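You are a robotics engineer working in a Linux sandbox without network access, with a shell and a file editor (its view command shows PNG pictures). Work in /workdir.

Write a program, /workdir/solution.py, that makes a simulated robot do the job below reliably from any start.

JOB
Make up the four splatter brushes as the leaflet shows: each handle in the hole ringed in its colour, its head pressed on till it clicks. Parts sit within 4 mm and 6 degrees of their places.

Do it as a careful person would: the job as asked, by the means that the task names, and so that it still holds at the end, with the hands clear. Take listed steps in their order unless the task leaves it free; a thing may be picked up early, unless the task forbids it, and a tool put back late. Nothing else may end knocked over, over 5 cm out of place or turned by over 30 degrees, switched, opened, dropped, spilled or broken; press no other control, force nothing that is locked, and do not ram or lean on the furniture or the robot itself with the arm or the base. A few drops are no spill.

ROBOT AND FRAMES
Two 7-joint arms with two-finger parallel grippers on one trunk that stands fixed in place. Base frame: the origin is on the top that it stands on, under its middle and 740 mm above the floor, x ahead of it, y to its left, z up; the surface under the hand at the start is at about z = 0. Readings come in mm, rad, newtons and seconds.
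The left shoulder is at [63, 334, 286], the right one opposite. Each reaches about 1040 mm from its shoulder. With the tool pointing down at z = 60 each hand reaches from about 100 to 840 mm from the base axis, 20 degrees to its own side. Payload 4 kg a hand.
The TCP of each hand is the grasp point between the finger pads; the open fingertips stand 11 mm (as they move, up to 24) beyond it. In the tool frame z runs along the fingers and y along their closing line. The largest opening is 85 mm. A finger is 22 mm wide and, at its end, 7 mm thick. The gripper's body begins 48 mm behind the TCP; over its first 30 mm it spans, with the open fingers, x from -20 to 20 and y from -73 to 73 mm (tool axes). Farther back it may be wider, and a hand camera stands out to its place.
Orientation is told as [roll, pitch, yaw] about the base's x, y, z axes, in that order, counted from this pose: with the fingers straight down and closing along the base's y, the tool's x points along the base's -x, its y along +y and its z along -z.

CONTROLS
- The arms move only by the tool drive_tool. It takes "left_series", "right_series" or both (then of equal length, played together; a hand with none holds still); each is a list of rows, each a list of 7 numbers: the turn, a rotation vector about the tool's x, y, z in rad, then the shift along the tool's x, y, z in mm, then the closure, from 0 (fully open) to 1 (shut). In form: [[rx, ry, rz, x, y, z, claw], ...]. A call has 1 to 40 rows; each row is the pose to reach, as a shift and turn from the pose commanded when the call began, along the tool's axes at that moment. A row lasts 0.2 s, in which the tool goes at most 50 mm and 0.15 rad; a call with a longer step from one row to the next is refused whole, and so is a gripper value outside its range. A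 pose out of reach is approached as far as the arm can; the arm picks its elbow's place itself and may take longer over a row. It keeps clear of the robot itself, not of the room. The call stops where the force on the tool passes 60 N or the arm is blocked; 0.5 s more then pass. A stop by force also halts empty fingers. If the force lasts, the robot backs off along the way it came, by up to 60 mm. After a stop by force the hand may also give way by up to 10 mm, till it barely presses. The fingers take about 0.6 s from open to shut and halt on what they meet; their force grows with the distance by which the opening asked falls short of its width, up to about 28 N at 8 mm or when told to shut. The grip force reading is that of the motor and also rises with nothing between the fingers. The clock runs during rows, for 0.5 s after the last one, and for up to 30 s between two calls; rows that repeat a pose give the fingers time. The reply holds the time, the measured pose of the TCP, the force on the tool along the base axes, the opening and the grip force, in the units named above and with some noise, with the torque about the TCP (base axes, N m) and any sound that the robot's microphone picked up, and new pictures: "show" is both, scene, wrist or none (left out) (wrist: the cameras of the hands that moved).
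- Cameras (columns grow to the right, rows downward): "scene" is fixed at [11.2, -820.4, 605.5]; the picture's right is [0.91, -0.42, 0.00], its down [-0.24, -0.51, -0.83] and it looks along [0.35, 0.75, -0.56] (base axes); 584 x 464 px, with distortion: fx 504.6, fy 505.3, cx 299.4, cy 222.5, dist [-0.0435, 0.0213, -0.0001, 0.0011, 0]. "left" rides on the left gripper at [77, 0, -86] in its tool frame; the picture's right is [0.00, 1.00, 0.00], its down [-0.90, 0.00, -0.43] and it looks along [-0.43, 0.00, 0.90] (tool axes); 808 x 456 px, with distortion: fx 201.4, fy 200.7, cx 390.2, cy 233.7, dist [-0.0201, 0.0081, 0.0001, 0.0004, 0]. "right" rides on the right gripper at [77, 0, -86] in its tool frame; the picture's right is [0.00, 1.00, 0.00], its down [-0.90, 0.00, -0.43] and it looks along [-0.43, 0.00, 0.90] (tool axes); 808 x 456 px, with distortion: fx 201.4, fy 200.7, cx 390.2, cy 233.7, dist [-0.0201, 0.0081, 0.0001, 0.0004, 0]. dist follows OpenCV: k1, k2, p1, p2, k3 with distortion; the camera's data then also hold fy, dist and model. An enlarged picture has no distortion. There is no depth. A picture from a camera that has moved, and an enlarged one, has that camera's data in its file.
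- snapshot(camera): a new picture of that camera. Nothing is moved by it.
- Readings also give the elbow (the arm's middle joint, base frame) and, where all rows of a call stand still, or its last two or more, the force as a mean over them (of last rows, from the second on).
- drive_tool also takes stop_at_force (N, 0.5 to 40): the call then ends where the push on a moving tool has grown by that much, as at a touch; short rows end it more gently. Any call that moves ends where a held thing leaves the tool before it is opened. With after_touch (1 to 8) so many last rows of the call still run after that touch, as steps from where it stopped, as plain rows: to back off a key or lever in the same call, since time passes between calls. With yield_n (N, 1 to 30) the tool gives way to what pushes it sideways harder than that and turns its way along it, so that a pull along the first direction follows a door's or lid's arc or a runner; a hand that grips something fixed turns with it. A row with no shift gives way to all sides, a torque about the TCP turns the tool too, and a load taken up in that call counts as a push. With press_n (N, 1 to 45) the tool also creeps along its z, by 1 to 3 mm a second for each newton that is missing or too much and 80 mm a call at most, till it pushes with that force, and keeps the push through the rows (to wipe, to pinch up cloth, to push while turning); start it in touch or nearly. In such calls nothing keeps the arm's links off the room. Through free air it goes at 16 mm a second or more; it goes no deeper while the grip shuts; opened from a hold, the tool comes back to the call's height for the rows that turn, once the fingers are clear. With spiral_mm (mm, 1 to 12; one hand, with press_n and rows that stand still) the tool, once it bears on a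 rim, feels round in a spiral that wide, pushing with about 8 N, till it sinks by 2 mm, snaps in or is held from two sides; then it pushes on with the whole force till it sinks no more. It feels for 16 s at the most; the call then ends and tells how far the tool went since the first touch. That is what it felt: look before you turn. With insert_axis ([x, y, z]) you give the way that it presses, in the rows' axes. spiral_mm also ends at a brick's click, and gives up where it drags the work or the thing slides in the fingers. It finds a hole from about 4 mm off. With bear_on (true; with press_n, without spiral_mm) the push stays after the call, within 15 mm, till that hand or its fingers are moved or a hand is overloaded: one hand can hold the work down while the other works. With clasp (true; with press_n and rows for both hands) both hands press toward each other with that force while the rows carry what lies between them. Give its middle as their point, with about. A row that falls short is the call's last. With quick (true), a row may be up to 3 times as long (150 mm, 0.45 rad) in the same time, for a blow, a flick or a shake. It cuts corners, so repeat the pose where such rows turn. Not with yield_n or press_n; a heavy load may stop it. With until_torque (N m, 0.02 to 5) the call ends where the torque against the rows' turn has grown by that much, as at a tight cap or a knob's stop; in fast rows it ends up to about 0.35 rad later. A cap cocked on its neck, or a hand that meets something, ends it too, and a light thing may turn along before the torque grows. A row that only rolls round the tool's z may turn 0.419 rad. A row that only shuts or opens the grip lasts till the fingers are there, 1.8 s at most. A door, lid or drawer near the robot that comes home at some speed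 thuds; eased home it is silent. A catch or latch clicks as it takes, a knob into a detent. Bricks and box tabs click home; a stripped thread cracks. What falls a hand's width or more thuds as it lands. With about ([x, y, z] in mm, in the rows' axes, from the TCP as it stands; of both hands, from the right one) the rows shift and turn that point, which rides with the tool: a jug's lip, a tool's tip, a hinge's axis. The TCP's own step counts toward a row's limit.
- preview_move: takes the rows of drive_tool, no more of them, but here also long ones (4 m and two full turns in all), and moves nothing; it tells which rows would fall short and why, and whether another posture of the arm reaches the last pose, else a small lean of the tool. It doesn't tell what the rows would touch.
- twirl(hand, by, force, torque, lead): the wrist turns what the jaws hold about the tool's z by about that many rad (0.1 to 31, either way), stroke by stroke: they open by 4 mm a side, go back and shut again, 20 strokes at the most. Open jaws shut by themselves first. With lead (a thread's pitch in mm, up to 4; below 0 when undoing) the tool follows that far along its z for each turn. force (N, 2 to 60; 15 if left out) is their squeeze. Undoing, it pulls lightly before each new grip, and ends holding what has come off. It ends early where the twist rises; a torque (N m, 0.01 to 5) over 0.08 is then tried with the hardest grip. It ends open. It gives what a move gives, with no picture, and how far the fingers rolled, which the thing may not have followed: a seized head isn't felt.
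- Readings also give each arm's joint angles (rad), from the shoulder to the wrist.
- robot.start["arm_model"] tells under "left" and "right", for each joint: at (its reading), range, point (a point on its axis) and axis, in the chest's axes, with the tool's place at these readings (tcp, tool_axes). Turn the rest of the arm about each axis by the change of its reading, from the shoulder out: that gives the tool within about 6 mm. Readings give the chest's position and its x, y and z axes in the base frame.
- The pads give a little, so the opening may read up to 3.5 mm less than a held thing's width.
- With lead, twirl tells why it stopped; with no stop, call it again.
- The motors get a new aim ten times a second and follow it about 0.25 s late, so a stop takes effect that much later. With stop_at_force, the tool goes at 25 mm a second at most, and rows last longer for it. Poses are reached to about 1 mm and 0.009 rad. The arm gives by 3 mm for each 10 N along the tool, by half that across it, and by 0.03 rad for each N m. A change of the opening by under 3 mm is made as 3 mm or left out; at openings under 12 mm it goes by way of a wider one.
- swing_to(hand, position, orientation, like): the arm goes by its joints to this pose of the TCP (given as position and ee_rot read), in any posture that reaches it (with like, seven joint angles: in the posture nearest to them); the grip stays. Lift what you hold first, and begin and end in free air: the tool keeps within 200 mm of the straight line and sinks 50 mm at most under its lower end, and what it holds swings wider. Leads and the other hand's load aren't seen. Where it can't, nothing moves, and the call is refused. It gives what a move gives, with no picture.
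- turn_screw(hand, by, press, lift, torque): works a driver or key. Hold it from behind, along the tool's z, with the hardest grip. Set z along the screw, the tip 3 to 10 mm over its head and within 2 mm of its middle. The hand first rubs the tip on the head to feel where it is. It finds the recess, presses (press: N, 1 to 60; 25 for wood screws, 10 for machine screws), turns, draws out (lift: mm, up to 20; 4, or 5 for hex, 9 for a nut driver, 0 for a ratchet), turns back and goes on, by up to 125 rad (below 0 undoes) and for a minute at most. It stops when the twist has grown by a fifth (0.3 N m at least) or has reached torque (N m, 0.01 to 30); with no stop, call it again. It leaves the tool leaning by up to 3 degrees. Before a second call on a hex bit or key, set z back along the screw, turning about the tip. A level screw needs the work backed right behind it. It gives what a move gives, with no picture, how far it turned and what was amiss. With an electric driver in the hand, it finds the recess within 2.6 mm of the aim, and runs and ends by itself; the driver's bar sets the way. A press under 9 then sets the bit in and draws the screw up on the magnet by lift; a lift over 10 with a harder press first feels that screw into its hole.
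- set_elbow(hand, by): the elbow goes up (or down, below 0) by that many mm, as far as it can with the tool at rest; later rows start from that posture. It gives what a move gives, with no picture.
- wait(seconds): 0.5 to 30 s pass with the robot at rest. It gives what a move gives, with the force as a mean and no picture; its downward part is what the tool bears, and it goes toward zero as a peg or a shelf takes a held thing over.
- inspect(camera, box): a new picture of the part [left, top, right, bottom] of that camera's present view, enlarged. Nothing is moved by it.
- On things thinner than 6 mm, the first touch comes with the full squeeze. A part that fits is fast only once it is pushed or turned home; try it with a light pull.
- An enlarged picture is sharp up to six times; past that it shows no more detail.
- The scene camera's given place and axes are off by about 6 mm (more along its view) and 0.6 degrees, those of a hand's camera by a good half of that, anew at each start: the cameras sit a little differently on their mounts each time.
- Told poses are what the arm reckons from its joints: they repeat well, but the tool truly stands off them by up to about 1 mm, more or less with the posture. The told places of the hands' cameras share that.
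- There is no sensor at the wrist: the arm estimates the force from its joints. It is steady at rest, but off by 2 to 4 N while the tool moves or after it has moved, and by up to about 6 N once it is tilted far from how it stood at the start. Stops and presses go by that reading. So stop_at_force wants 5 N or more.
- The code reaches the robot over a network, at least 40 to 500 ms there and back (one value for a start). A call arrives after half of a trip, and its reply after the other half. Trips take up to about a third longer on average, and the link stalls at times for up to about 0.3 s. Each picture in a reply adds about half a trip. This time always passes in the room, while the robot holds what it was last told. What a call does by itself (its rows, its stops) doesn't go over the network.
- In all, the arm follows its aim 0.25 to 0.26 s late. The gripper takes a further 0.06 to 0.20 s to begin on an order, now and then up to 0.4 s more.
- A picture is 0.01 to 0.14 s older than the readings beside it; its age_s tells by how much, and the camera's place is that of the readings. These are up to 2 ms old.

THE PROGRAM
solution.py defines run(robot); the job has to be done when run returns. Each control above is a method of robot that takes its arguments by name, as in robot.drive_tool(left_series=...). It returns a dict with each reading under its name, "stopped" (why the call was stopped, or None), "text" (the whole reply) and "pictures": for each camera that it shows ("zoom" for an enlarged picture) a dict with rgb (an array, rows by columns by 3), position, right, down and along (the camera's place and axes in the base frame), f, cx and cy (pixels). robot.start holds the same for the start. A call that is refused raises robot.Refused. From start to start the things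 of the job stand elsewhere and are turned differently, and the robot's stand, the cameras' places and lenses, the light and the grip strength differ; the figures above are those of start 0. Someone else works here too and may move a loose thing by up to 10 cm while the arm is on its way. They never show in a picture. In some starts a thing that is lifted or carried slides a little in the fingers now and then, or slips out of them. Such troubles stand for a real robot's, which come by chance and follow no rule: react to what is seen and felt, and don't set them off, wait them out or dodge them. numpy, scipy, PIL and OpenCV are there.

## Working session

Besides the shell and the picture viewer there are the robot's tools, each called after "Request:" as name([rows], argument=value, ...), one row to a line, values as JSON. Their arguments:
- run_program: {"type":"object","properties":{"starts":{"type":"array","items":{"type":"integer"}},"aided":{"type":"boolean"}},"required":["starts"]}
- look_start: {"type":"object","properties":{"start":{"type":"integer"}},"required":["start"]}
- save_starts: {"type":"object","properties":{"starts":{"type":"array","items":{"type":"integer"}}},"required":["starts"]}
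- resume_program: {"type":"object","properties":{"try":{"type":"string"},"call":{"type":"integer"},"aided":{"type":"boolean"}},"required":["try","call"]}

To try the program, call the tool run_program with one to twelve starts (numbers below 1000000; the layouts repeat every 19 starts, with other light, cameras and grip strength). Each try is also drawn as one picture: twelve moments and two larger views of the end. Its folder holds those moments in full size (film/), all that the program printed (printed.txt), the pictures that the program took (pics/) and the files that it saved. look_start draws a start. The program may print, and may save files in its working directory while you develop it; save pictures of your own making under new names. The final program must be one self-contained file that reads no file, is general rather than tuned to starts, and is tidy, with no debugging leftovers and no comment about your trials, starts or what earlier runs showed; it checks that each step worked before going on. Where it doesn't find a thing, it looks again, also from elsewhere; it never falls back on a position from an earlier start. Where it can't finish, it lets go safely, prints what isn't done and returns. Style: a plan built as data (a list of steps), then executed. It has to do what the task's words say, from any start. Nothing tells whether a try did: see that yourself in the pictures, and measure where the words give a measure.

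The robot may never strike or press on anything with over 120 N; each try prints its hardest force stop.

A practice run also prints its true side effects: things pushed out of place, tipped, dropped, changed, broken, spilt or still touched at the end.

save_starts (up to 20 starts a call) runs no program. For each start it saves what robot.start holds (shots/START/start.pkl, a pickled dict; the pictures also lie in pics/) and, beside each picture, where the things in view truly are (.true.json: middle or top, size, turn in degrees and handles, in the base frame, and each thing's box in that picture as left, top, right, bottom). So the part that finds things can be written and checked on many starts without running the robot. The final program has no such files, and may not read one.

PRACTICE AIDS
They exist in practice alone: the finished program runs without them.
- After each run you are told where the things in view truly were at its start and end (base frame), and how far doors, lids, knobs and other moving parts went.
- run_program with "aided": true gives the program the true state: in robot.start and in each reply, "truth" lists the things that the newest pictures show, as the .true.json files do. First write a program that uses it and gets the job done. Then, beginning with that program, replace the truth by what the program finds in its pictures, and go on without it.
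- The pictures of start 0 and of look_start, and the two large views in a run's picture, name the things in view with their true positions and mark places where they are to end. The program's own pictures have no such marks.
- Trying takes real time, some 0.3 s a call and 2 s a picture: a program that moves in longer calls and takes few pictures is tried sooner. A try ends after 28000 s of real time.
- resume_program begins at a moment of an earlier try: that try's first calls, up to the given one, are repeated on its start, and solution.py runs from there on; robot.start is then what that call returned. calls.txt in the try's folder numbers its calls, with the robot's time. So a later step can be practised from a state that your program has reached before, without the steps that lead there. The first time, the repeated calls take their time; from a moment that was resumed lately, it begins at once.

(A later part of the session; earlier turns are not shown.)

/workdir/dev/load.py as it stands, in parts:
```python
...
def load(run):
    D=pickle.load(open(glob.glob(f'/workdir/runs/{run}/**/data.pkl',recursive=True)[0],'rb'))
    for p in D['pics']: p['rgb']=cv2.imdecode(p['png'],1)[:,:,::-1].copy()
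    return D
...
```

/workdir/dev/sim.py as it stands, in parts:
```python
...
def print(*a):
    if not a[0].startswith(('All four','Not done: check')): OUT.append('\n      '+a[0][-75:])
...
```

Request:
run_program(starts=[400,401,402,403,404,405,406,407,408,409,410,411])

```text
start 400: the program ran to its end; ended at 1594 s after 603 calls; force stops 0; side effects: none; picture: runs/065_start400/film.png
truly, at the start (base frame, mm): brush stand middle [200.0, 101.0, 26.0], turned 126.0 degrees; red brush handle middle [292.0, 386.0, 25.0], turned 158.0 degrees; blue brush handle middle [196.0, 425.0, 25.0], turned 158.0 degrees; black brush handle middle [341.0, 367.0, 25.0], turned 158.0 degrees; yellow brush handle middle [244.0, 406.0, 25.0], turned 158.0 degrees; flat brush head middle [198.0, -88.0, 10.0], turned -152.0 degrees; stencil brush head middle [252.0, -232.0, 17.0], turned -57.0 degrees; fan brush head middle [200.0, -174.0, 13.0], turned -39.0 degrees; round brush head middle [414.0, -214.0, 7.0], turned -168.0 degrees; brush leaflet middle [549.0, 13.0, 133.0], turned -88.0 degrees; brush head board middle [285.0, -182.0, 9.0], turned -98.0 degrees; handle board middle [267.0, 396.0, 13.0], turned -112.0 degrees
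truly, at the end (base frame, mm): brush stand middle [200.0, 101.0, 26.0], turned 126.0 degrees; red brush handle middle [252.0, 29.0, 74.0], turned -130.0 degrees; blue brush handle middle [217.0, 77.0, 74.0], turned -151.0 degrees; black brush handle middle [182.0, 126.0, 74.0], turned -151.0 degrees; yellow brush handle middle [147.0, 175.0, 74.0], turned -152.0 degrees; flat brush head middle [252.0, 29.0, 143.0], turned 126.0 degrees; stencil brush head middle [217.0, 77.0, 141.0], turned -141.0 degrees; fan brush head middle [182.0, 126.0, 143.0], turned 125.0 degrees; round brush head middle [147.0, 174.0, 145.0], turned -100.0 degrees
All four brushes are made up.

start 401: the program ran to its end; ended at 1665 s after 573 calls; force stops 0; side effects: none; picture: runs/065_start401/film.png
truly, at the start (base frame, mm): brush stand middle [296.0, 37.0, 26.0], turned 162.0 degrees; red brush handle middle [422.0, 378.0, 25.0], turned 174.0 degrees; blue brush handle middle [318.0, 388.0, 25.0], turned 174.0 degrees; black brush handle middle [473.0, 373.0, 25.0], turned 174.0 degrees; yellow brush handle middle [370.0, 383.0, 25.0], turned 174.0 degrees; flat brush head middle [384.0, -228.0, 13.0], turned 58.0 degrees; stencil brush head middle [307.0, -102.0, 17.0], turned 63.0 degrees; fan brush head middle [314.0, -173.0, 14.0], turned -102.0 degrees; round brush head middle [488.0, -142.0, 9.0], turned -49.0 degrees; handle board middle [395.0, 380.0, 13.0], turned -96.0 degrees; brush head board middle [385.0, -155.0, 9.0], turned -90.0 degrees; brush leaflet middle [633.0, 88.0, 133.0], turned -89.0 degrees
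truly, at the end (base frame, mm): brush stand middle [296.0, 37.0, 26.0], turned 162.0 degrees; red brush handle middle [381.0, 9.0, 74.0], turned -116.0 degrees; blue brush handle middle [325.0, 28.0, 74.0], turned 19.0 degrees; black brush handle middle [268.0, 47.0, 74.0], turned 42.0 degrees; yellow brush handle middle [210.0, 66.0, 74.0], turned 39.0 degrees; flat brush head middle [381.0, 9.0, 143.0], turned 162.0 degrees; stencil brush head middle [325.0, 28.0, 141.0], turned -108.0 degrees; fan brush head middle [268.0, 47.0, 143.0], turned 161.0 degrees; round brush head middle [210.0, 66.0, 145.0], turned -108.0 degrees
All four brushes are made up.

start 402: the program ran to its end; ended at 1854 s after 695 calls; force stops 0; side effects: none; picture: runs/065_start402/film.png
truly, at the start (base frame, mm): brush stand middle [302.0, 90.0, 26.0], turned -144.0 degrees; red brush handle middle [446.0, 369.0, 25.0], turned -169.0 degrees; blue brush handle middle [344.0, 349.0, 25.0], turned -169.0 degrees; black brush handle middle [497.0, 378.0, 25.0], turned -169.0 degrees; yellow brush handle middle [395.0, 359.0, 25.0], turned -169.0 degrees; flat brush head middle [406.0, -64.0, 9.0], turned -81.0 degrees; stencil brush head middle [388.0, -130.0, 17.0], turned -135.0 degrees; fan brush head middle [458.0, -111.0, 15.0], turned -179.0 degrees; round brush head middle [283.0, -180.0, 10.0], turned -40.0 degrees; handle board middle [420.0, 363.0, 13.0], turned -79.0 degrees; brush head board middle [385.0, -155.0, 9.0], turned -90.0 degrees; brush leaflet middle [655.0, 31.0, 133.0], turned -88.0 degrees
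truly, at the end (base frame, mm): brush stand middle [302.0, 90.0, 26.0], turned -144.0 degrees; red brush handle middle [375.0, 142.0, 74.0], turned -128.0 degrees; blue brush handle middle [327.0, 107.0, 74.0], turned 4.0 degrees; black brush handle middle [278.0, 72.0, 74.0], turned 25.0 degrees; yellow brush handle middle [229.0, 37.0, 74.0], turned 46.0 degrees; flat brush head middle [375.0, 142.0, 143.0], turned -145.0 degrees; stencil brush head middle [327.0, 107.0, 141.0], turned -53.0 degrees; fan brush head middle [278.0, 72.0, 143.0], turned -145.0 degrees; round brush head middle [229.0, 37.0, 145.0], turned -76.0 degrees
Trouble while trying to press the round head onto the yellow handle: the swing was stopped: stopped (right hand): the held thing left the tool; the commanded pose is now the measured one
Trouble while trying to press the round head onto the yellow handle: the swing was stopped: stopped (right hand): the held thing left the tool; the commanded pose is now the measured one
Trouble while trying to press the round head onto the yellow handle: the round head slipped out of the fingers
Trouble while trying to press the round head onto the yellow handle: the right hand was stopped: stopped in row 1 (right hand): the held thing left the tool; the commanded pose is now the measured one
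All four brushes are made up.

start 403: the program ran to its end; ended at 1324 s after 493 calls; force stops 0; side effects: none; picture: runs/065_start403/film.png
truly, at the start (base frame, mm): brush stand middle [387.0, 33.0, 26.0], turned 39.0 degrees; red brush handle middle [385.0, 298.0, 25.0], turned 168.0 degrees; blue brush handle middle [284.0, 321.0, 25.0], turned 168.0 degrees; black brush handle middle [436.0, 287.0, 25.0], turned 168.0 degrees; yellow brush handle middle [335.0, 310.0, 25.0], turned 168.0 degrees; flat brush head middle [311.0, -187.0, 15.0], turned 10.0 degrees; stencil brush head middle [427.0, -163.0, 14.0], turned 73.0 degrees; fan brush head middle [439.0, -311.0, 15.0], turned -139.0 degrees; round brush head middle [383.0, -204.0, 15.0], turned 113.0 degrees; handle board middle [359.0, 304.0, 13.0], turned -102.0 degrees; brush leaflet middle [640.0, 27.0, 133.0], turned -89.0 degrees; brush head board middle [377.0, -243.0, 9.0], turned -101.0 degrees
truly, at the end (base frame, mm): brush stand middle [387.0, 33.0, 26.0], turned 39.0 degrees; red brush handle middle [318.0, -23.0, 74.0], turned 9.0 degrees; blue brush handle middle [364.0, 14.0, 74.0], turned -130.0 degrees; black brush handle middle [411.0, 51.0, 74.0], turned -125.0 degrees; yellow brush handle middle [457.0, 89.0, 74.0], turned -106.0 degrees; flat brush head middle [317.0, -24.0, 143.0], turned 39.0 degrees; stencil brush head middle [364.0, 14.0, 141.0], turned -177.0 degrees; fan brush head middle [411.0, 51.0, 143.0], turned -141.0 degrees; round brush head middle [457.0, 89.0, 145.0], turned 174.0 degrees; pink silk middle [113.0, 759.0, 17.0], its own corners [[139.0, 821.0, 0.0], [152.0, 691.0, 0.0], [43.0, 659.0, 0.0], [47.0, 872.0,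 2.0]], 43% lying open
All four brushes are made up.

start 404: the program ran to its end; ended at 1233 s after 482 calls; force stops 0; side effects: none; picture: runs/065_start404/film.png
truly, at the start (base frame, mm): brush stand middle [227.0, 22.0, 26.0], turned 26.0 degrees; red brush handle middle [386.0, 246.0, 25.0], turned 162.0 degrees; blue brush handle middle [287.0, 277.0, 25.0], turned 162.0 degrees; black brush handle middle [436.0, 230.0, 25.0], turned 162.0 degrees; yellow brush handle middle [337.0, 261.0, 25.0], turned 162.0 degrees; flat brush head middle [297.0, -403.0, 14.0], turned -32.0 degrees; stencil brush head middle [319.0, -272.0, 17.0], turned 119.0 degrees; fan brush head middle [425.0, -330.0, 13.0], turned 41.0 degrees; round brush head middle [248.0, -293.0, 12.0], turned -122.0 degrees; brush leaflet middle [575.0, -103.0, 133.0], turned -88.0 degrees; handle board middle [361.0, 253.0, 13.0], turned -108.0 degrees; brush head board middle [337.0, -344.0, 9.0], turned -93.0 degrees
truly, at the end (base frame, mm): brush stand middle [227.0, 22.0, 26.0], turned 26.0 degrees; red brush handle middle [146.0, -17.0, 74.0], turned 153.0 degrees; blue brush handle middle [200.0, 9.0, 74.0], turned -160.0 degrees; black brush handle middle [254.0, 35.0, 74.0], turned 175.0 degrees; yellow brush handle middle [308.0, 61.0, 74.0], turned -137.0 degrees; flat brush head middle [146.0, -17.0, 143.0], turned 25.0 degrees; stencil brush head middle [200.0, 8.0, 141.0], turned 119.0 degrees; fan brush head middle [254.0, 35.0, 143.0], turned 26.0 degrees; round brush head middle [308.0, 61.0, 145.0], turned -65.0 degrees
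All four brushes are made up.

start 405: the program ran to its end; ended at 1511 s after 584 calls; force stops 0; side effects: none; picture: runs/065_start405/film.png
truly, at the start (base frame, mm): brush stand middle [323.0, -8.0, 26.0], turned 78.0 degrees; red brush handle middle [434.0, 277.0, 25.0], turned 174.0 degrees; blue brush handle middle [330.0, 288.0, 25.0], turned 174.0 degrees; black brush handle middle [485.0, 271.0, 25.0], turned 174.0 degrees; yellow brush handle middle [382.0, 282.0, 25.0], turned 174.0 degrees; flat brush head middle [323.0, -302.0, 15.0], turned 154.0 degrees; stencil brush head middle [398.0, -242.0, 17.0], turned 161.0 degrees; fan brush head middle [385.0, -296.0, 15.0], turned 99.0 degrees; round brush head middle [419.0, -366.0, 7.0], turned 92.0 degrees; brush leaflet middle [615.0, -90.0, 133.0], turned -80.0 degrees; brush head board middle [385.0, -255.0, 9.0], turned -90.0 degrees; handle board middle [407.0, 279.0, 13.0], turned -97.0 degrees
truly, at the end (base frame, mm): brush stand middle [323.0, -8.0, 26.0], turned 78.0 degrees; red brush handle middle [304.0, -96.0, 74.0], turned -19.0 degrees; blue brush handle middle [316.0, -38.0, 74.0], turned -132.0 degrees; black brush handle middle [329.0, 21.0, 74.0], turned -153.0 degrees; yellow brush handle middle [341.0, 80.0, 74.0], turned -158.0 degrees; flat brush head middle [304.0, -96.0, 143.0], turned -102.0 degrees; stencil brush head middle [316.0, -37.0, 141.0], turned 170.0 degrees; fan brush head middle [329.0, 21.0, 143.0], turned -102.0 degrees; round brush head middle [341.0, 80.0, 145.0], turned -134.0 degrees; pink silk middle [113.0, 759.0, 17.0], its own corners [[138.0, 821.0, 0.0], [152.0, 691.0, 0.0], [43.0, 659.0, 0.0], [46.0, 872.0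, 2.0]], 43% lying open
Trouble while trying to press the flat head onto the red handle: the swing was stopped: stopped (right hand): the held thing left the tool; the commanded pose is now the measured one
Trouble while trying to press the round head onto the yellow handle: the swing was stopped: stopped (right hand): the held thing left the tool; the commanded pose is now the measured one
All four brushes are made up.

start 406: the program ran to its end; ended at 1547 s after 540 calls; force stops 0; side effects: none; picture: runs/065_start406/film.png
truly, at the start (base frame, mm): brush stand middle [342.0, 4.0, 26.0], turned -178.0 degrees; red brush handle middle [401.0, 252.0, 25.0], turned 175.0 degrees; blue brush handle middle [298.0, 261.0, 25.0], turned 175.0 degrees; black brush handle middle [453.0, 247.0, 25.0], turned 175.0 degrees; yellow brush handle middle [350.0, 257.0, 25.0], turned 175.0 degrees; flat brush head middle [354.0, -213.0, 9.0], turned -57.0 degrees; stencil brush head middle [466.0, -304.0, 17.0], turned -120.0 degrees; fan brush head middle [322.0, -322.0, 14.0], turned -60.0 degrees; round brush head middle [334.0, -417.0, 7.0], turned -105.0 degrees; handle board middle [375.0, 254.0, 13.0], turned -95.0 degrees; brush head board middle [387.0, -291.0, 9.0], turned -71.0 degrees; brush leaflet middle [627.0, -79.0, 133.0], turned -88.0 degrees
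truly, at the end (base frame, mm): brush stand middle [342.0, 4.0, 26.0], turned -178.0 degrees; red brush handle middle [432.0, 8.0, 74.0], turned -118.0 degrees; blue brush handle middle [372.0, 6.0, 74.0], turned 16.0 degrees; black brush handle middle [312.0, 3.0, 74.0], turned 19.0 degrees; yellow brush handle middle [252.0, 0.0, 74.0], turned 40.0 degrees; flat brush head middle [432.0, 8.0, 143.0], turned -178.0 degrees; stencil brush head middle [372.0, 6.0, 141.0], turned -111.0 degrees; fan brush head middle [312.0, 3.0, 143.0], turned -178.0 degrees; round brush head middle [252.0, 0.0, 145.0], turned 74.0 degrees; pink silk middle [113.0, 709.0, 17.0], its own corners [[138.0, 771.0, 0.0], [152.0, 641.0, 0.0], [43.0, 609.0, 0.0], [46.0, 822.0, 2.0]], 43% lying open
All four brushes are made up.

start 407: the program ran to its end; ended at 1263 s after 500 calls; force stops 0; side effects: none; picture: runs/065_start407/film.png
truly, at the start (base frame, mm): brush stand middle [274.0, -45.0, 26.0], turned 179.0 degrees; red brush handle middle [402.0, 205.0, 25.0], turned 157.0 degrees; blue brush handle middle [306.0, 246.0, 25.0], turned 157.0 degrees; black brush handle middle [450.0, 184.0, 25.0], turned 157.0 degrees; yellow brush handle middle [354.0, 225.0, 25.0], turned 157.0 degrees; flat brush head middle [306.0, -311.0, 15.0], turned 130.0 degrees; stencil brush head middle [433.0, -172.0, 9.0], turned 146.0 degrees; fan brush head middle [412.0, -291.0, 15.0], turned 152.0 degrees; round brush head middle [213.0, -366.0, 7.0], turned -18.0 degrees; brush leaflet middle [572.0, -169.0, 133.0], turned -88.0 degrees; brush head board middle [342.0, -305.0, 9.0], turned -91.0 degrees; handle board middle [377.0, 215.0, 13.0], turned -113.0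 degrees
truly, at the end (base frame, mm): brush stand middle [274.0, -45.0, 26.0], turned 179.0 degrees; red brush handle middle [364.0, -46.0, 74.0], turned -121.0 degrees; blue brush handle middle [304.0, -46.0, 74.0], turned 13.0 degrees; black brush handle middle [244.0, -44.0, 74.0], turned -120.0 degrees; yellow brush handle middle [184.0, -43.0, 74.0], turned 39.0 degrees; flat brush head middle [363.0, -47.0, 143.0], turned 179.0 degrees; stencil brush head middle [304.0, -46.0, 141.0], turned -93.0 degrees; fan brush head middle [244.0, -44.0, 143.0], turned 179.0 degrees; round brush head middle [184.0, -43.0, 145.0], turned -167.0 degrees
All four brushes are made up.

start 408: the program ran to its end; ended at 1656 s after 588 calls; force stops 0; side effects: none; picture: runs/065_start408/film.png
truly, at the start (base frame, mm): brush stand middle [248.0, -10.0, 26.0], turned -131.0 degrees; red brush handle middle [334.0, 280.0, 25.0], turned 167.0 degrees; blue brush handle middle [232.0, 303.0, 25.0], turned 167.0 degrees; black brush handle middle [384.0, 268.0, 25.0], turned 167.0 degrees; yellow brush handle middle [283.0, 291.0, 25.0], turned 167.0 degrees; flat brush head middle [384.0, -172.0, 7.0], turned 46.0 degrees; stencil brush head middle [187.0, -181.0, 14.0], turned 149.0 degrees; fan brush head middle [258.0, -178.0, 15.0], turned 21.0 degrees; round brush head middle [192.0, -245.0, 12.0], turned 100.0 degrees; brush leaflet middle [539.0, -59.0, 133.0], turned -90.0 degrees; handle board middle [308.0, 285.0, 13.0], turned -103.0 degrees; brush head board middle [281.0, -242.0, 9.0], turned -92.0 degrees
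truly, at the end (base frame, mm): brush stand middle [248.0, -10.0, 26.0], turned -131.0 degrees; red brush handle middle [307.0, 58.0, 74.0], turned -138.0 degrees; blue brush handle middle [268.0, 13.0, 74.0], turned 17.0 degrees; black brush handle middle [229.0, -33.0, 74.0], turned 41.0 degrees; yellow brush handle middle [190.0, -78.0, 74.0], turned 128.0 degrees; flat brush head middle [307.0, 58.0, 143.0], turned -132.0 degrees; stencil brush head middle [268.0, 13.0, 141.0], turned -65.0 degrees; fan brush head middle [229.0, -33.0, 143.0], turned -132.0 degrees; round brush head middle [190.0, -78.0, 145.0], turned 94.0 degrees
All four brushes are made up.

start 409: the program ran to its end; ended at 1693 s after 565 calls; force stops 0; side effects: none; picture: runs/065_start409/film.png
truly, at the start (base frame, mm): brush stand middle [263.0, 93.0, 26.0], turned -165.0 degrees; red brush handle middle [415.0, 298.0, 25.0], turned 162.0 degrees; blue brush handle middle [317.0, 331.0, 25.0], turned 162.0 degrees; black brush handle middle [465.0, 282.0, 25.0], turned 162.0 degrees; yellow brush handle middle [366.0, 315.0, 25.0], turned 162.0 degrees; flat brush head middle [410.0, -146.0, 14.0], turned 170.0 degrees; stencil brush head middle [483.0, -184.0, 9.0], turned -82.0 degrees; fan brush head middle [299.0, -238.0, 13.0], turned -67.0 degrees; round brush head middle [372.0, -91.0, 7.0], turned -97.0 degrees; handle board middle [390.0, 306.0, 13.0], turned -108.0 degrees; brush leaflet middle [642.0, 65.0, 133.0], turned -87.0 degrees; brush head board middle [385.0, -205.0, 9.0], turned -90.0 degrees
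truly, at the end (base frame, mm): brush stand middle [263.0, 93.0, 26.0], turned -165.0 degrees; red brush handle middle [350.0, 116.0, 74.0], turned -127.0 degrees; blue brush handle middle [292.0, 101.0, 74.0], turned -17.0 degrees; black brush handle middle [234.0, 85.0, 74.0], turned 50.0 degrees; yellow brush handle middle [176.0, 69.0, 74.0], turned 52.0 degrees; flat brush head middle [350.0, 116.0, 143.0], turned -165.0 degrees; stencil brush head middle [292.0, 101.0, 141.0], turned -76.0 degrees; fan brush head middle [234.0, 85.0, 143.0], turned -165.0 degrees; round brush head middle [176.0, 69.0, 145.0], turned 0.0 degrees
All four brushes are made up.

start 410: the program ran to its end; ended at 1573 s after 559 calls; force stops 0; side effects: none; picture: runs/065_start410/film.png
truly, at the start (base frame, mm): brush stand middle [312.0, -110.0, 26.0], turned -173.0 degrees; red brush handle middle [378.0, 185.0, 25.0], turned -178.0 degrees; blue brush handle middle [274.0, 181.0, 25.0], turned -178.0 degrees; black brush handle middle [430.0, 187.0, 25.0], turned -178.0 degrees; yellow brush handle middle [326.0, 183.0, 25.0], turned -178.0 degrees; flat brush head middle [278.0, -324.0, 15.0], turned -7.0 degrees; stencil brush head middle [203.0, -361.0, 9.0], turned -9.0 degrees; fan brush head middle [332.0, -366.0, 15.0], turned -49.0 degrees; round brush head middle [396.0, -310.0, 15.0], turned 30.0 degrees; handle board middle [351.0, 183.0, 13.0], turned -88.0 degrees; brush leaflet middle [589.0, -108.0, 133.0], turned -92.0 degrees; brush head board middle [331.0, -374.0, 9.0], turned -99.0 degrees
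truly, at the end (base frame, mm): brush stand middle [223.0, -68.0, 26.0], turned -172.0 degrees; red brush handle middle [312.0, -56.0, 74.0], turned -137.0 degrees; blue brush handle middle [253.0, -64.0, 74.0], turned 24.0 degrees; black brush handle middle [193.0, -73.0, 74.0], turned 17.0 degrees; yellow brush handle middle [134.0, -80.0, 74.0], turned -93.0 degrees; flat brush head middle [312.0, -56.0, 143.0], turned -173.0 degrees; stencil brush head middle [253.0, -64.0, 141.0], turned -16.0 degrees; fan brush head middle [193.0, -73.0, 143.0], turned -172.0 degrees; round brush head middle [134.0, -80.0, 145.0], turned -13.0 degrees
Trouble while trying to calibrate the right camera: the stand's rings are not in view
All four brushes are made up.

start 411: the program ran to its end; ended at 5543 s after 1649 calls; force stops 0; side effects: none; picture: runs/065_start411/film.png
truly, at the start (base frame, mm): brush stand middle [285.0, -12.0, 26.0], turned -11.0 degrees; red brush handle middle [320.0, 262.0, 25.0], turned 148.0 degrees; blue brush handle middle [232.0, 317.0, 25.0], turned 148.0 degrees; black brush handle middle [364.0, 235.0, 25.0], turned 148.0 degrees; yellow brush handle middle [276.0, 290.0, 25.0], turned 148.0 degrees; flat brush head middle [405.0, -271.0, 15.0], turned 89.0 degrees; stencil brush head middle [313.0, -224.0, 17.0], turned -152.0 degrees; fan brush head middle [321.0, -306.0, 16.0], turned -62.0 degrees; round brush head middle [238.0, -292.0, 11.0], turned 154.0 degrees; brush leaflet middle [592.0, -88.0, 133.0], turned -87.0 degrees; brush head board middle [338.0, -279.0, 9.0], turned -78.0 degrees; handle board middle [298.0, 276.0, 13.0], turned -122.0 degrees
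truly, at the end (base frame, mm): brush stand middle [285.0, -12.0, 26.0], turned -11.0 degrees; red brush handle middle [196.0, 5.0, 74.0], turned -153.0 degrees; blue brush handle middle [255.0, -6.0, 74.0], turned 117.0 degrees; black brush handle middle [315.0, -17.0, 74.0], turned -130.0 degrees; yellow brush handle middle [373.0, -28.0, 74.0], turned 119.0 degrees; flat brush head middle [705.0, -476.0, 28.0], turned -21.0 degrees; stencil brush head middle [313.0, -224.0, 17.0], turned -152.0 degrees; fan brush head middle [321.0, -306.0, 16.0], turned -62.0 degrees; round brush head middle [238.0, -292.0, 11.0], turned 154.0 degrees
Trouble while trying to press the flat head onto the red handle: the swing was stopped: stopped (right hand): the held thing left the tool; the commanded pose is now the measured one
Trouble while trying to press the flat head onto the red handle: the flat head is nowhere to be seen
Trouble while trying to press the flat head onto the red handle: the flat head is nowhere to be seen
Trouble while trying to press the flat head onto the red handle: the flat head is nowhere to be seen
Trouble while trying to press the flat head onto the red handle: the flat head is nowhere to be seen
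Trouble while trying to press the flat head onto the red handle: the flat head is nowhere to be seen
Not done: press the flat head onto the red handle
Not done: press the stencil head onto the blue handle
Not done: press the fan head onto the black handle
Not done: press the round head onto the yellow handle
Not done: check the flat brush once more
Not done: check the stencil brush once more
Not done: check the fan brush once more
```

View /workdir/runs/065_start411/film.png

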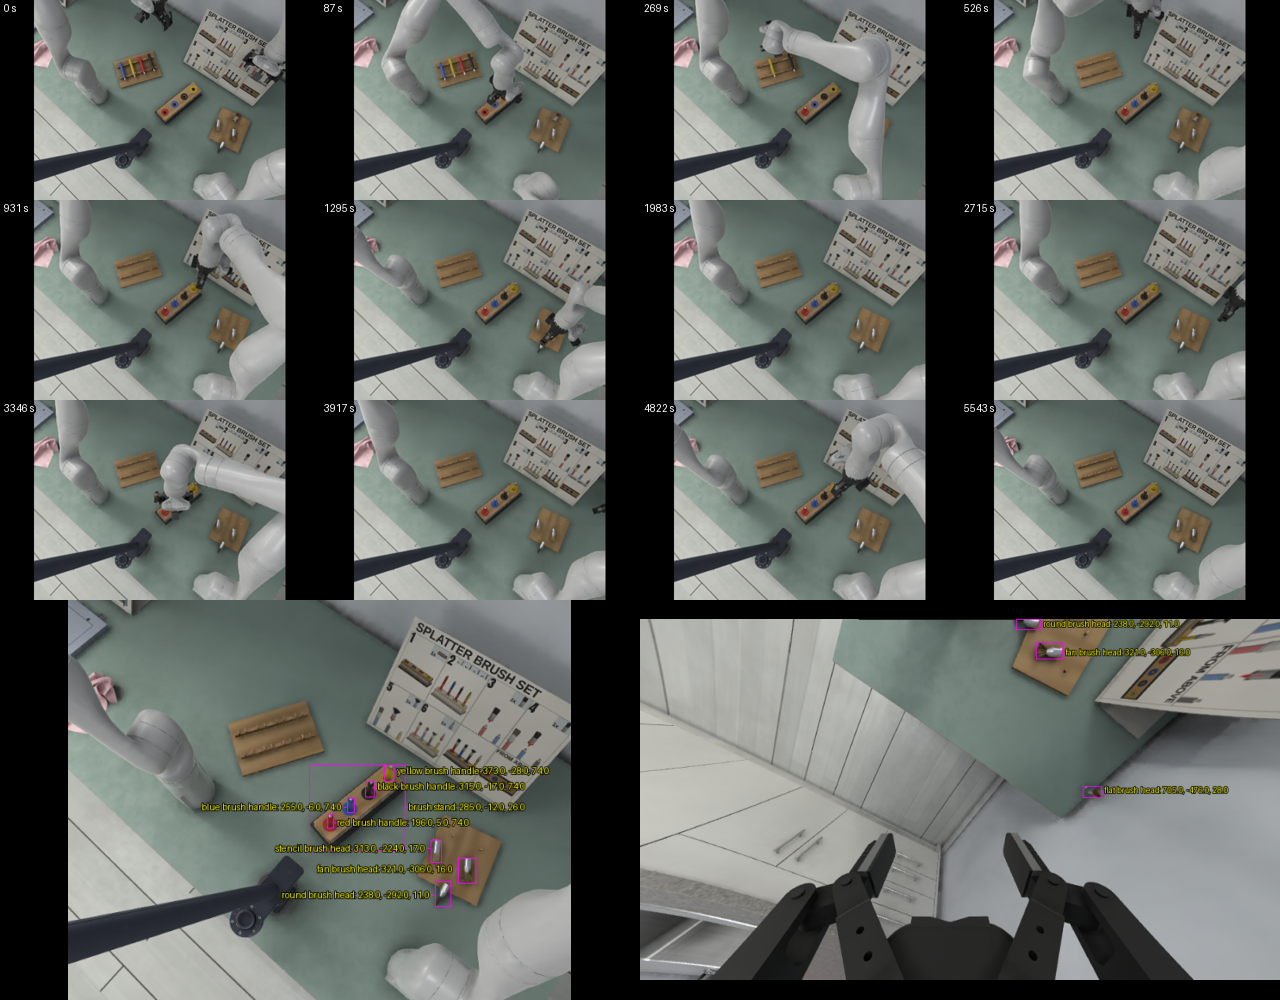

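```bash
cd /workdir && ls runs/065_start411 && ls runs/065_start411/pics | wc -l && grep -n "left the tool" runs/065_start411/calls.txt | head; sed -n 215,275p runs/065_start411/calls.txt | cut -c1-260
```

```text
calls.txt
film
film.png
pics
printed.txt
solution.py
1260
215 559.9 s swing_to
216 560.1 s inspect
217 565.3 s swing_to
218 567.9 s swing_to
219 568.0 s inspect
220 574.9 s swing_to
221 575.0 s inspect
222 581.9 s swing_to
223 582.0 s inspect
224 590.9 s swing_to
225 591.0 s inspect
226 598.1 s swing_to
227 598.2 s inspect
228 605.1 s swing_to
229 605.2 s inspect
230 613.6 s swing_to
231 613.8 s inspect
232 620.7 s swing_to
233 621.0 s inspect
234 627.9 s swing_to
235 628.0 s inspect
236 636.3 s swing_to
237 636.5 s inspect
238 643.4 s swing_to
239 643.7 s inspect
240 650.6 s swing_to
241 650.7 s inspect
242 659.0 s swing_to
243 659.1 s inspect
244 666.0 s swing_to
245 666.1 s inspect
246 673.1 s swing_to
247 673.2 s inspect
248 686.0 s swing_to
249 688.3 s drive_tool
250 688.4 s inspect
251 690.9 s drive_tool
252 692.6 s drive_tool
253 695.6 s drive_tool
254 703.1 s swing_to
255 705.3 s drive_tool
256 705.4 s inspect
257 708.0 s drive_tool
258 711.6 s drive_tool
259 712.4 s drive_tool
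260 713.8 s drive_tool
261 716.3 s drive_tool
262 717.9 s drive_tool
263 718.7 s drive_tool
264 720.4 s drive_tool
265 722.3 s swing_to
266 722.4 s inspect
267 729.5 s swing_to
268 729.6 s inspect
269 736.5 s swing_to
270 736.7 s inspect
271 747.4 s swing_to
272 752.0 s swing_to
273 754.2 s drive_tool
274 754.4 s inspect
275 756.9 s drive_tool
```

```bash
cd /workdir && sed -n 275,300p runs/065_start411/calls.txt; ls runs/065_start411/pics | sed -n 120,170p | grep json | head -30; cat dev/slips.py; cat dev/trace.py
```

```text
275 756.9 s drive_tool
276 757.7 s drive_tool
277 759.4 s drive_tool
278 762.4 s drive_tool
279 763.2 s drive_tool
280 765.1 s swing_to
281 767.5 s drive_tool
282 769.2 s drive_tool
283 771.0 s drive_tool
284 772.2 s drive_tool
285 775.9 s swing_to
286 779.4 s swing_to
287 779.5 s inspect
288 787.6 s swing_to
289 795.7 s swing_to
290 795.9 s inspect
291 798.1 s swing_to
292 798.2 s inspect
293 803.1 s swing_to
294 805.0 s swing_to
295 807.3 s swing_to
296 808.9 s swing_to
297 811.3 s swing_to
298 811.4 s inspect
299 818.2 s swing_to
300 818.4 s inspect
1083_zoom.json
1087_zoom.json
1089_zoom.json
1091_zoom.json
1094_zoom.json
1096_zoom.json
1098_zoom.json
1100_zoom.json
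1102_zoom.json
1104_zoom.json
1106_zoom.json
1109_zoom.json
110_zoom.json
1112_zoom.json
1114_zoom.json
1116_zoom.json
1118_zoom.json
1120_zoom.json
1122_zoom.json
1124_zoom.json
1126_zoom.json
1128_zoom.json
112_zoom.json
1130_zoom.json
1132_zoom.json
import glob,re,sys,collections
T=collections.defaultdict(lambda:[0,0,0]); ev=[]
for f in sorted(glob.glob('/workdir/runs/0*/log.txt')):
    run=f.split('/')[-2]
    if int(run[:3])<int(sys.argv[1]): continue
    L=open(f).read().split('\n'); cur=None; slant=None
    if any('FAULT' in l for l in L): continue
    for k,l in enumerate(L):
        m=re.match(r'\[(\d+) p\d+ (\d+)s\] (\w+) (\w+) \[?([^\]]*)\]?',l)
        if m and m[3]=='pregrasp': slant=float(m[5].split()[3])
        if m and m[3]=='shut':
            name=m[4] if m[4] in('flat','fan','round','stencil') else 'handle'
            cur=(name,'top' if slant<5 else 'side',int(m[1]),float(m[5].split()[0])); T[cur[:2]][0]+=1
        s=re.match(r'\s+STOPPED (\d+) (\w+) (.*)left the tool',l)
        if s and cur:
            T[cur[:2]][1]+=1; ev.append((run,*cur,int(s[1])-cur[2],s[2],s[3][:22])); cur=None
        elif cur and ('turned in the fingers' in l or 'not where it was in the' in l): T[cur[:2]][2]+=1; ev.append((run,*cur,'turned'))
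for k,v in sorted(T.items()): print(k,'takes %d, out %d, turned %d'%tuple(v))
for e in ev: print(*e)

import pickle, time, traceback
np.set_printoptions(precision=2, suppress=True, linewidth=200)
TRUE = {"brush stand": "stand", "handle board": "rack", "brush head board": "board", "brush leaflet": "leaflet"}
class Spy:
    def __init__(s, robot):
        s._r = robot; s.T = {}; s.start = robot.start; s.Refused = robot.Refused; s.n = 0; s.t = 0; s.pics = []; s.notes = []; s.see(robot.start)
    def see(s, r):
        for t in r.get("truth", []): s.T[TRUE.get(t["name"], t["name"].split()[0])] = t
    def __getattr__(s, name):
        f = getattr(s._r, name)
        def call(**k):
            try: r = f(**k)
            except s.Refused as e:
                h = k.get("hand"); print("REFUSED", name, e, {a: np.array(b) for a, b in k.items()}, "from", h and np.array(s.last[h + "_joint angles"]), h and s.last[h + "_position"]); raise
            s.n += 1; s.t = r.get("t", s.t); s.see(r)
            if "t" in r and "left_position" in r: s.last = r
            if name == "swing_to":
                h = k["hand"]; dq = np.abs(np.array(r[h + "_joint angles"]) - k["like"]).max()
                if VERBOSE or dq > 0.3: print("   swing", s.n, h, np.array(k["position"]), np.array(k["like"]), "dq %.2f" % dq)
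            if r.get("stopped") and "stop_at_force" not in k or r.get("stopped") and "as much as was asked" not in r["stopped"]: print("   STOPPED", s.n, name, r["stopped"])
            return r
        return call
def spy(robot):
    global SPY
    SPY = Spy(robot); return SPY
_zoom = Arm.zoom
def zoom(self, frame):
    v = _zoom(self, frame)
    SPY.pics.append(dict(n=SPY.n, hand=self.hand, png=cv2.imencode(".png", v.rgb.astype("u1")[:, :, ::-1])[1], f=v.f, cx=v.centre[0], cy=v.centre[1], w=self.width,
                         tool=(v.tool.p, v.tool.R), camera=(v.camera.p, v.camera.R), mat=self.mat, truth=dict(SPY.T)))
    return v
Arm.zoom = zoom
def note(tag, name, values, pose):
    SPY.notes.append(dict(tag=tag, name=name, values=values, pose=(pose.p, pose.R), pic=len(SPY.pics) - 1, n=SPY.n))
    if tag in QUIET: return
    t = SPY.T.get(name); s = ""
    c = pose.p if name in FIXTURES else pose.along(SHAPES[name].length / 2)
    if t is not None:
        s = "err %s" % np.round(c - t["centre"], 1)[:2 if name in FIXTURES else 3] + " true tilt %s yaw %s" % (t["tilt"], t["yaw"])
    print("[%d p%d %.0fs] %s %s" % (SPY.n, len(SPY.pics) - 1, SPY.t, tag, name), np.round(np.array(values, float), 2), "at", np.round(c, 1),
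          "tilt %.1f yaw %.1f" % (np.degrees(angle_between(pose.axis, UP)), np.degrees(yaw_of(pose))), s)
VERBOSE = False; QUIET = ("fixture", "sighted", "hover", "ring", "kind", "shine")
_slide = Arm.slide
def slide(self, goal, *a, **k):
    here = self.pose; r = _slide(self, goal, *a, **k)
    if VERBOSE or not r and np.linalg.norm(goal.p - self.pose.p) > 1.2: print("   slide", SPY.n, goal.p - here.p, "left", goal.p - self.pose.p, np.degrees(turn_between(self.pose.R, goal.R)), self.read("ft_force"))
    return r
Arm.slide = slide
_run = run
import sys, builtins
LOG = open("log.txt", "w"); BRIEF = []
def print(*a, **k):
    builtins.print(*a, file=LOG); LOG.flush()
    s = " ".join(map(str, a))
    if s.startswith(("Trouble", "Not done", "END", "Traceback", "REFUSED", "   STOPPED", "All four")): builtins.print("[%d] %s" % (SPY.n, s[-600:]))
def run(robot):
    try:
        _run(robot)
    except Exception:
        print(traceback.format_exc())
    pickle.dump(dict(pics=SPY.pics, notes=SPY.notes), open("data.pkl", "wb"))
    print("END", SPY.n, "calls", len(SPY.pics), "pics", SPY.t, "s; cpu %.0f" % time.process_time())
```

```bash
cd /workdir && python - <<'P'
import json,numpy as np
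np.set_printoptions(precision=1,suppress=True)
import glob,os
for n in (250,256,266,268,270,274,287):
    for f in glob.glob(f'runs/065_start411/pics/{n:03d}_zoom.json'):
        j=json.load(open(f)); print(n,{k:(np.round(v,2).tolist() if k in('position','along') else None) for k,v in j.items() if k in('position','along')})
P
cat dev/ov.py | head -30; cat dev/resume.py dev/mkresume.py
```

```text
exec(open("/workdir/dev/common.py").read())
def loadr(r):
    D=pickle.load(open(glob.glob(f'/workdir/runs/{r}*/data.pkl')[0],'rb'))
    class L(dict):
        def __missing__(s,k):
            p=dict(D['pics'][k]); p['rgb']=cv2.imdecode(p['png'],1)[:,:,::-1]
            s[k]=View(p,Pose(*p['camera']),Pose(*p['tool']),[b.at(Pose(*p['tool'])) for b in finger_blocks(p['w'])]); return s[k]
    D['V']=L(); return D
if __name__=='__main__':
    D=loadr(sys.argv[1]); ims=[]
    for k in map(int,sys.argv[4:]):
        v=D['V'][k]; im=bgr(v)
        for n in D['notes']:
            if n['pic']==k and n['tag'] in('gauge','ring','spigot','pregrasp','examine','spot','upright','check'): draw(v,SHAPES[n['name']],Pose(*n['pose']),col=(0,255,0),im=im)
        cv2.putText(im,str(k),(3,18),0,.7,(0,255,255),2); ims.append(im)
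    mont(ims,int(sys.argv[2]),int(sys.argv[3]),'/workdir/view/m.png')

_spy = spy
def spy(robot):
    s = _spy(robot)
    s.start = dict(robot.start, pictures={h: robot.snapshot(camera=h)["pictures"][h] for h in ("left", "right")})
    return s
def restore(cell):
    for h, (p, R, mat) in {'right': ([74.80801098115089, -3.8015934728699836, -78.68427760215376], [[-0.0011993701758042901, -0.9057593787453692, -0.4237906432732845], [0.9999941512196304, -0.0024437280456061582, 0.0023928476278447337], [-0.0032029732612613923, -0.4237852947048091, 0.9057570120922308]], [5.073740005493164, -0.1042848527431488, -0.09195809811353683]), 'left': ([74.5637084327401, -4.135992772474067, -90.50027459107838], [[-0.0012618290161715163, -0.9021227560538009, -0.4314776249093656], [0.9999977045856422, -0.0018854931955071873, 0.0010177125601651626], [-0.0017316497854269724, -0.431475350310192, 0.9021230644782986]], [5.233381271362305, -0.07738453894853592, -0.11341460049152374])}.items():
        cell.arms[h].mount = Pose(np.array(p), np.array(R)); cell.arms[h].mat = np.array(mat)
    cell.places.update({k: Pose(np.array(p), np.array(R)) for k, (p, R) in {'leaflet': ([466.0, -71.0, 0.0], [[0.9996875162757027, -0.024997395914712367, 0.0], [0.024997395914712367, 0.9996875162757027, 0.0], [0.0, 0.0, 1.0000000000000002]]), 'rack': ([285.64222518055124, 158.70701667344596, -0.07405974993012111], [[-0.013980773465986997, -0.9999022642105039, 0.0], [0.999902264210504, -0.013980773465986996, 0.0], [0.0, 0.0, 0.9999999999999999]]), 'board': ([258.9002850655004, -356.26351019069307, 0.05237478545883407], [[0.05658402643491001, -0.9983978405187052, 0.0], [0.9983978405187051, 0.056584026434910006, 0.0], [0.0, 0.0, 0.9999999999999999]]), 'stand': ([299.82816617895463, -150.93051813689408, -0.0983516725371659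], [[0.8772869293776162, -0.4799662941740742, 0.0], [0.4799662941740742, 0.8772869293776162, 0.0], [0.0, 0.0, 0.9999999999999999]]), 'red': ([219.74449638199934, -195.82281751564702, 18.525566567763192], [[0.7780260560620522, 0.6280210750160209, 0.0162783728993188], [-0.6282195156608766, 0.7779127687605772, 0.013855119705898937], [-0.003961846960852061, -0.021006035679605423, 0.9997714990104914]]), 'blue': ([272.06043047546706, -166.95929231881487, 19.64699197553768], [[0.7815445185001902, 0.6237080060216316, 0.013284909740931857], [-0.6238473708770055, 0.7813093690923005, 0.019238701058999948], [0.0016197074278195608, -0.023323657369943893, 0.9997266544184646]]), 'black': ([326.35528372186917, -137.6718270094743, 19.393102004525225], [[0.7799830998706336, 0.6257840575617866, -0.004547220876903638], [-0.6256847180866144, 0.7799579221375467, 0.013574728275533784], [0.012041489487212438, -0.007742932027809474, 0.9998975195161464]]), 'yellow': ([378.42637360969263, -107.78036769476468, 20.99629609303568], [[0.9592240845742991, 0.2826446792631002, 0.001068109009471011], [-0.28264640113899775, 0.9592107581093867, 0.005072814838615037], [0.0004092624703034737, -0.005167863337336814, 0.9999865627560981]]), 'flat': ([220.80348388446964, -194.72129144166246, 115.42933224502204], [[-0.8140194699638782, 0.5801773239369914, -0.027687096435678044], [-0.5801308958583937, -0.8144555442433206, -0.010502862555201829], [-0.028643431886992476, 0.00751260544865886, 0.9995614611263822]]), 'stencil': ([273.1077178650303, -166.19451072198106, 115.62279820317562], [[-0.8780624578977085, 0.47851754353889087, 0.005223079181970159], [-0.4785321214904759, -0.8780678719778722, -0.0019547127860264986], [0.003650853661791009, -0.0042157710750434, 0.9999844491499775]])}.items()})
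    cell.fitted |= {*RINGS, *['flat', 'stencil']}
    cell.working = cell.arms["right"]; cell.park(cell.arms["left"]); cell.arms["right"].parked = cell.arms["left"].blocks()[:1]; cell.troubles = 3
    return True
PLAN[:7] = [Step("restore", restore)]
PLAN[1:1 + 2] = []
"""usage: mkresume.py RUN CALL heads_done  -> writes dev/resume.py with the program's own knowledge at that call"""
import sys,pickle,glob,numpy as np
D=pickle.load(open(glob.glob(f'/workdir/runs/{sys.argv[1]}*/data.pkl')[0],'rb')); n=int(sys.argv[2]); done=sys.argv[3].split(',')
M={}
for p in D['pics']:
    if p['n']<=n: (tp,tR),(cp,cR)=p['tool'],p['camera']; M[p['hand']]=((tR.T@(cp-tp)).tolist(),(tR.T@cR).tolist(),None if p['mat'] is None else np.array(p['mat']).tolist())
P={}
for t in D['notes']:
    if t['n']<=n and (t['tag'],t['name']) in [('calibrated','stand'),('fixture','leaflet'),('fixture','board'),('fixture','rack')]+[('upright',h) for h in done+['red','blue','black','yellow']]: P[t['name']]=(t['pose'][0].tolist(),t['pose'][1].tolist())
open('/workdir/dev/resume.py','w').write(f'''
_spy = spy
def spy(robot):
    s = _spy(robot)
    s.start = dict(robot.start, pictures={{h: robot.snapshot(camera=h)["pictures"][h] for h in ("left", "right")}})
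    return s
def restore(cell):
    for h, (p, R, mat) in {M}.items():
        cell.arms[h].mount = Pose(np.array(p), np.array(R)); cell.arms[h].mat = np.array(mat)
    cell.places.update({{k: Pose(np.array(p), np.array(R)) for k, (p, R) in {P}.items()}})
    cell.fitted |= {{*RINGS, *{done}}}
    cell.working = cell.arms["right"]; cell.park(cell.arms["left"]); cell.arms["right"].parked = cell.arms["left"].blocks()[:1]; cell.troubles = 3
    return True
PLAN[:7] = [Step("restore", restore)]
PLAN[1:1 + {len(done)}] = []
''')
```

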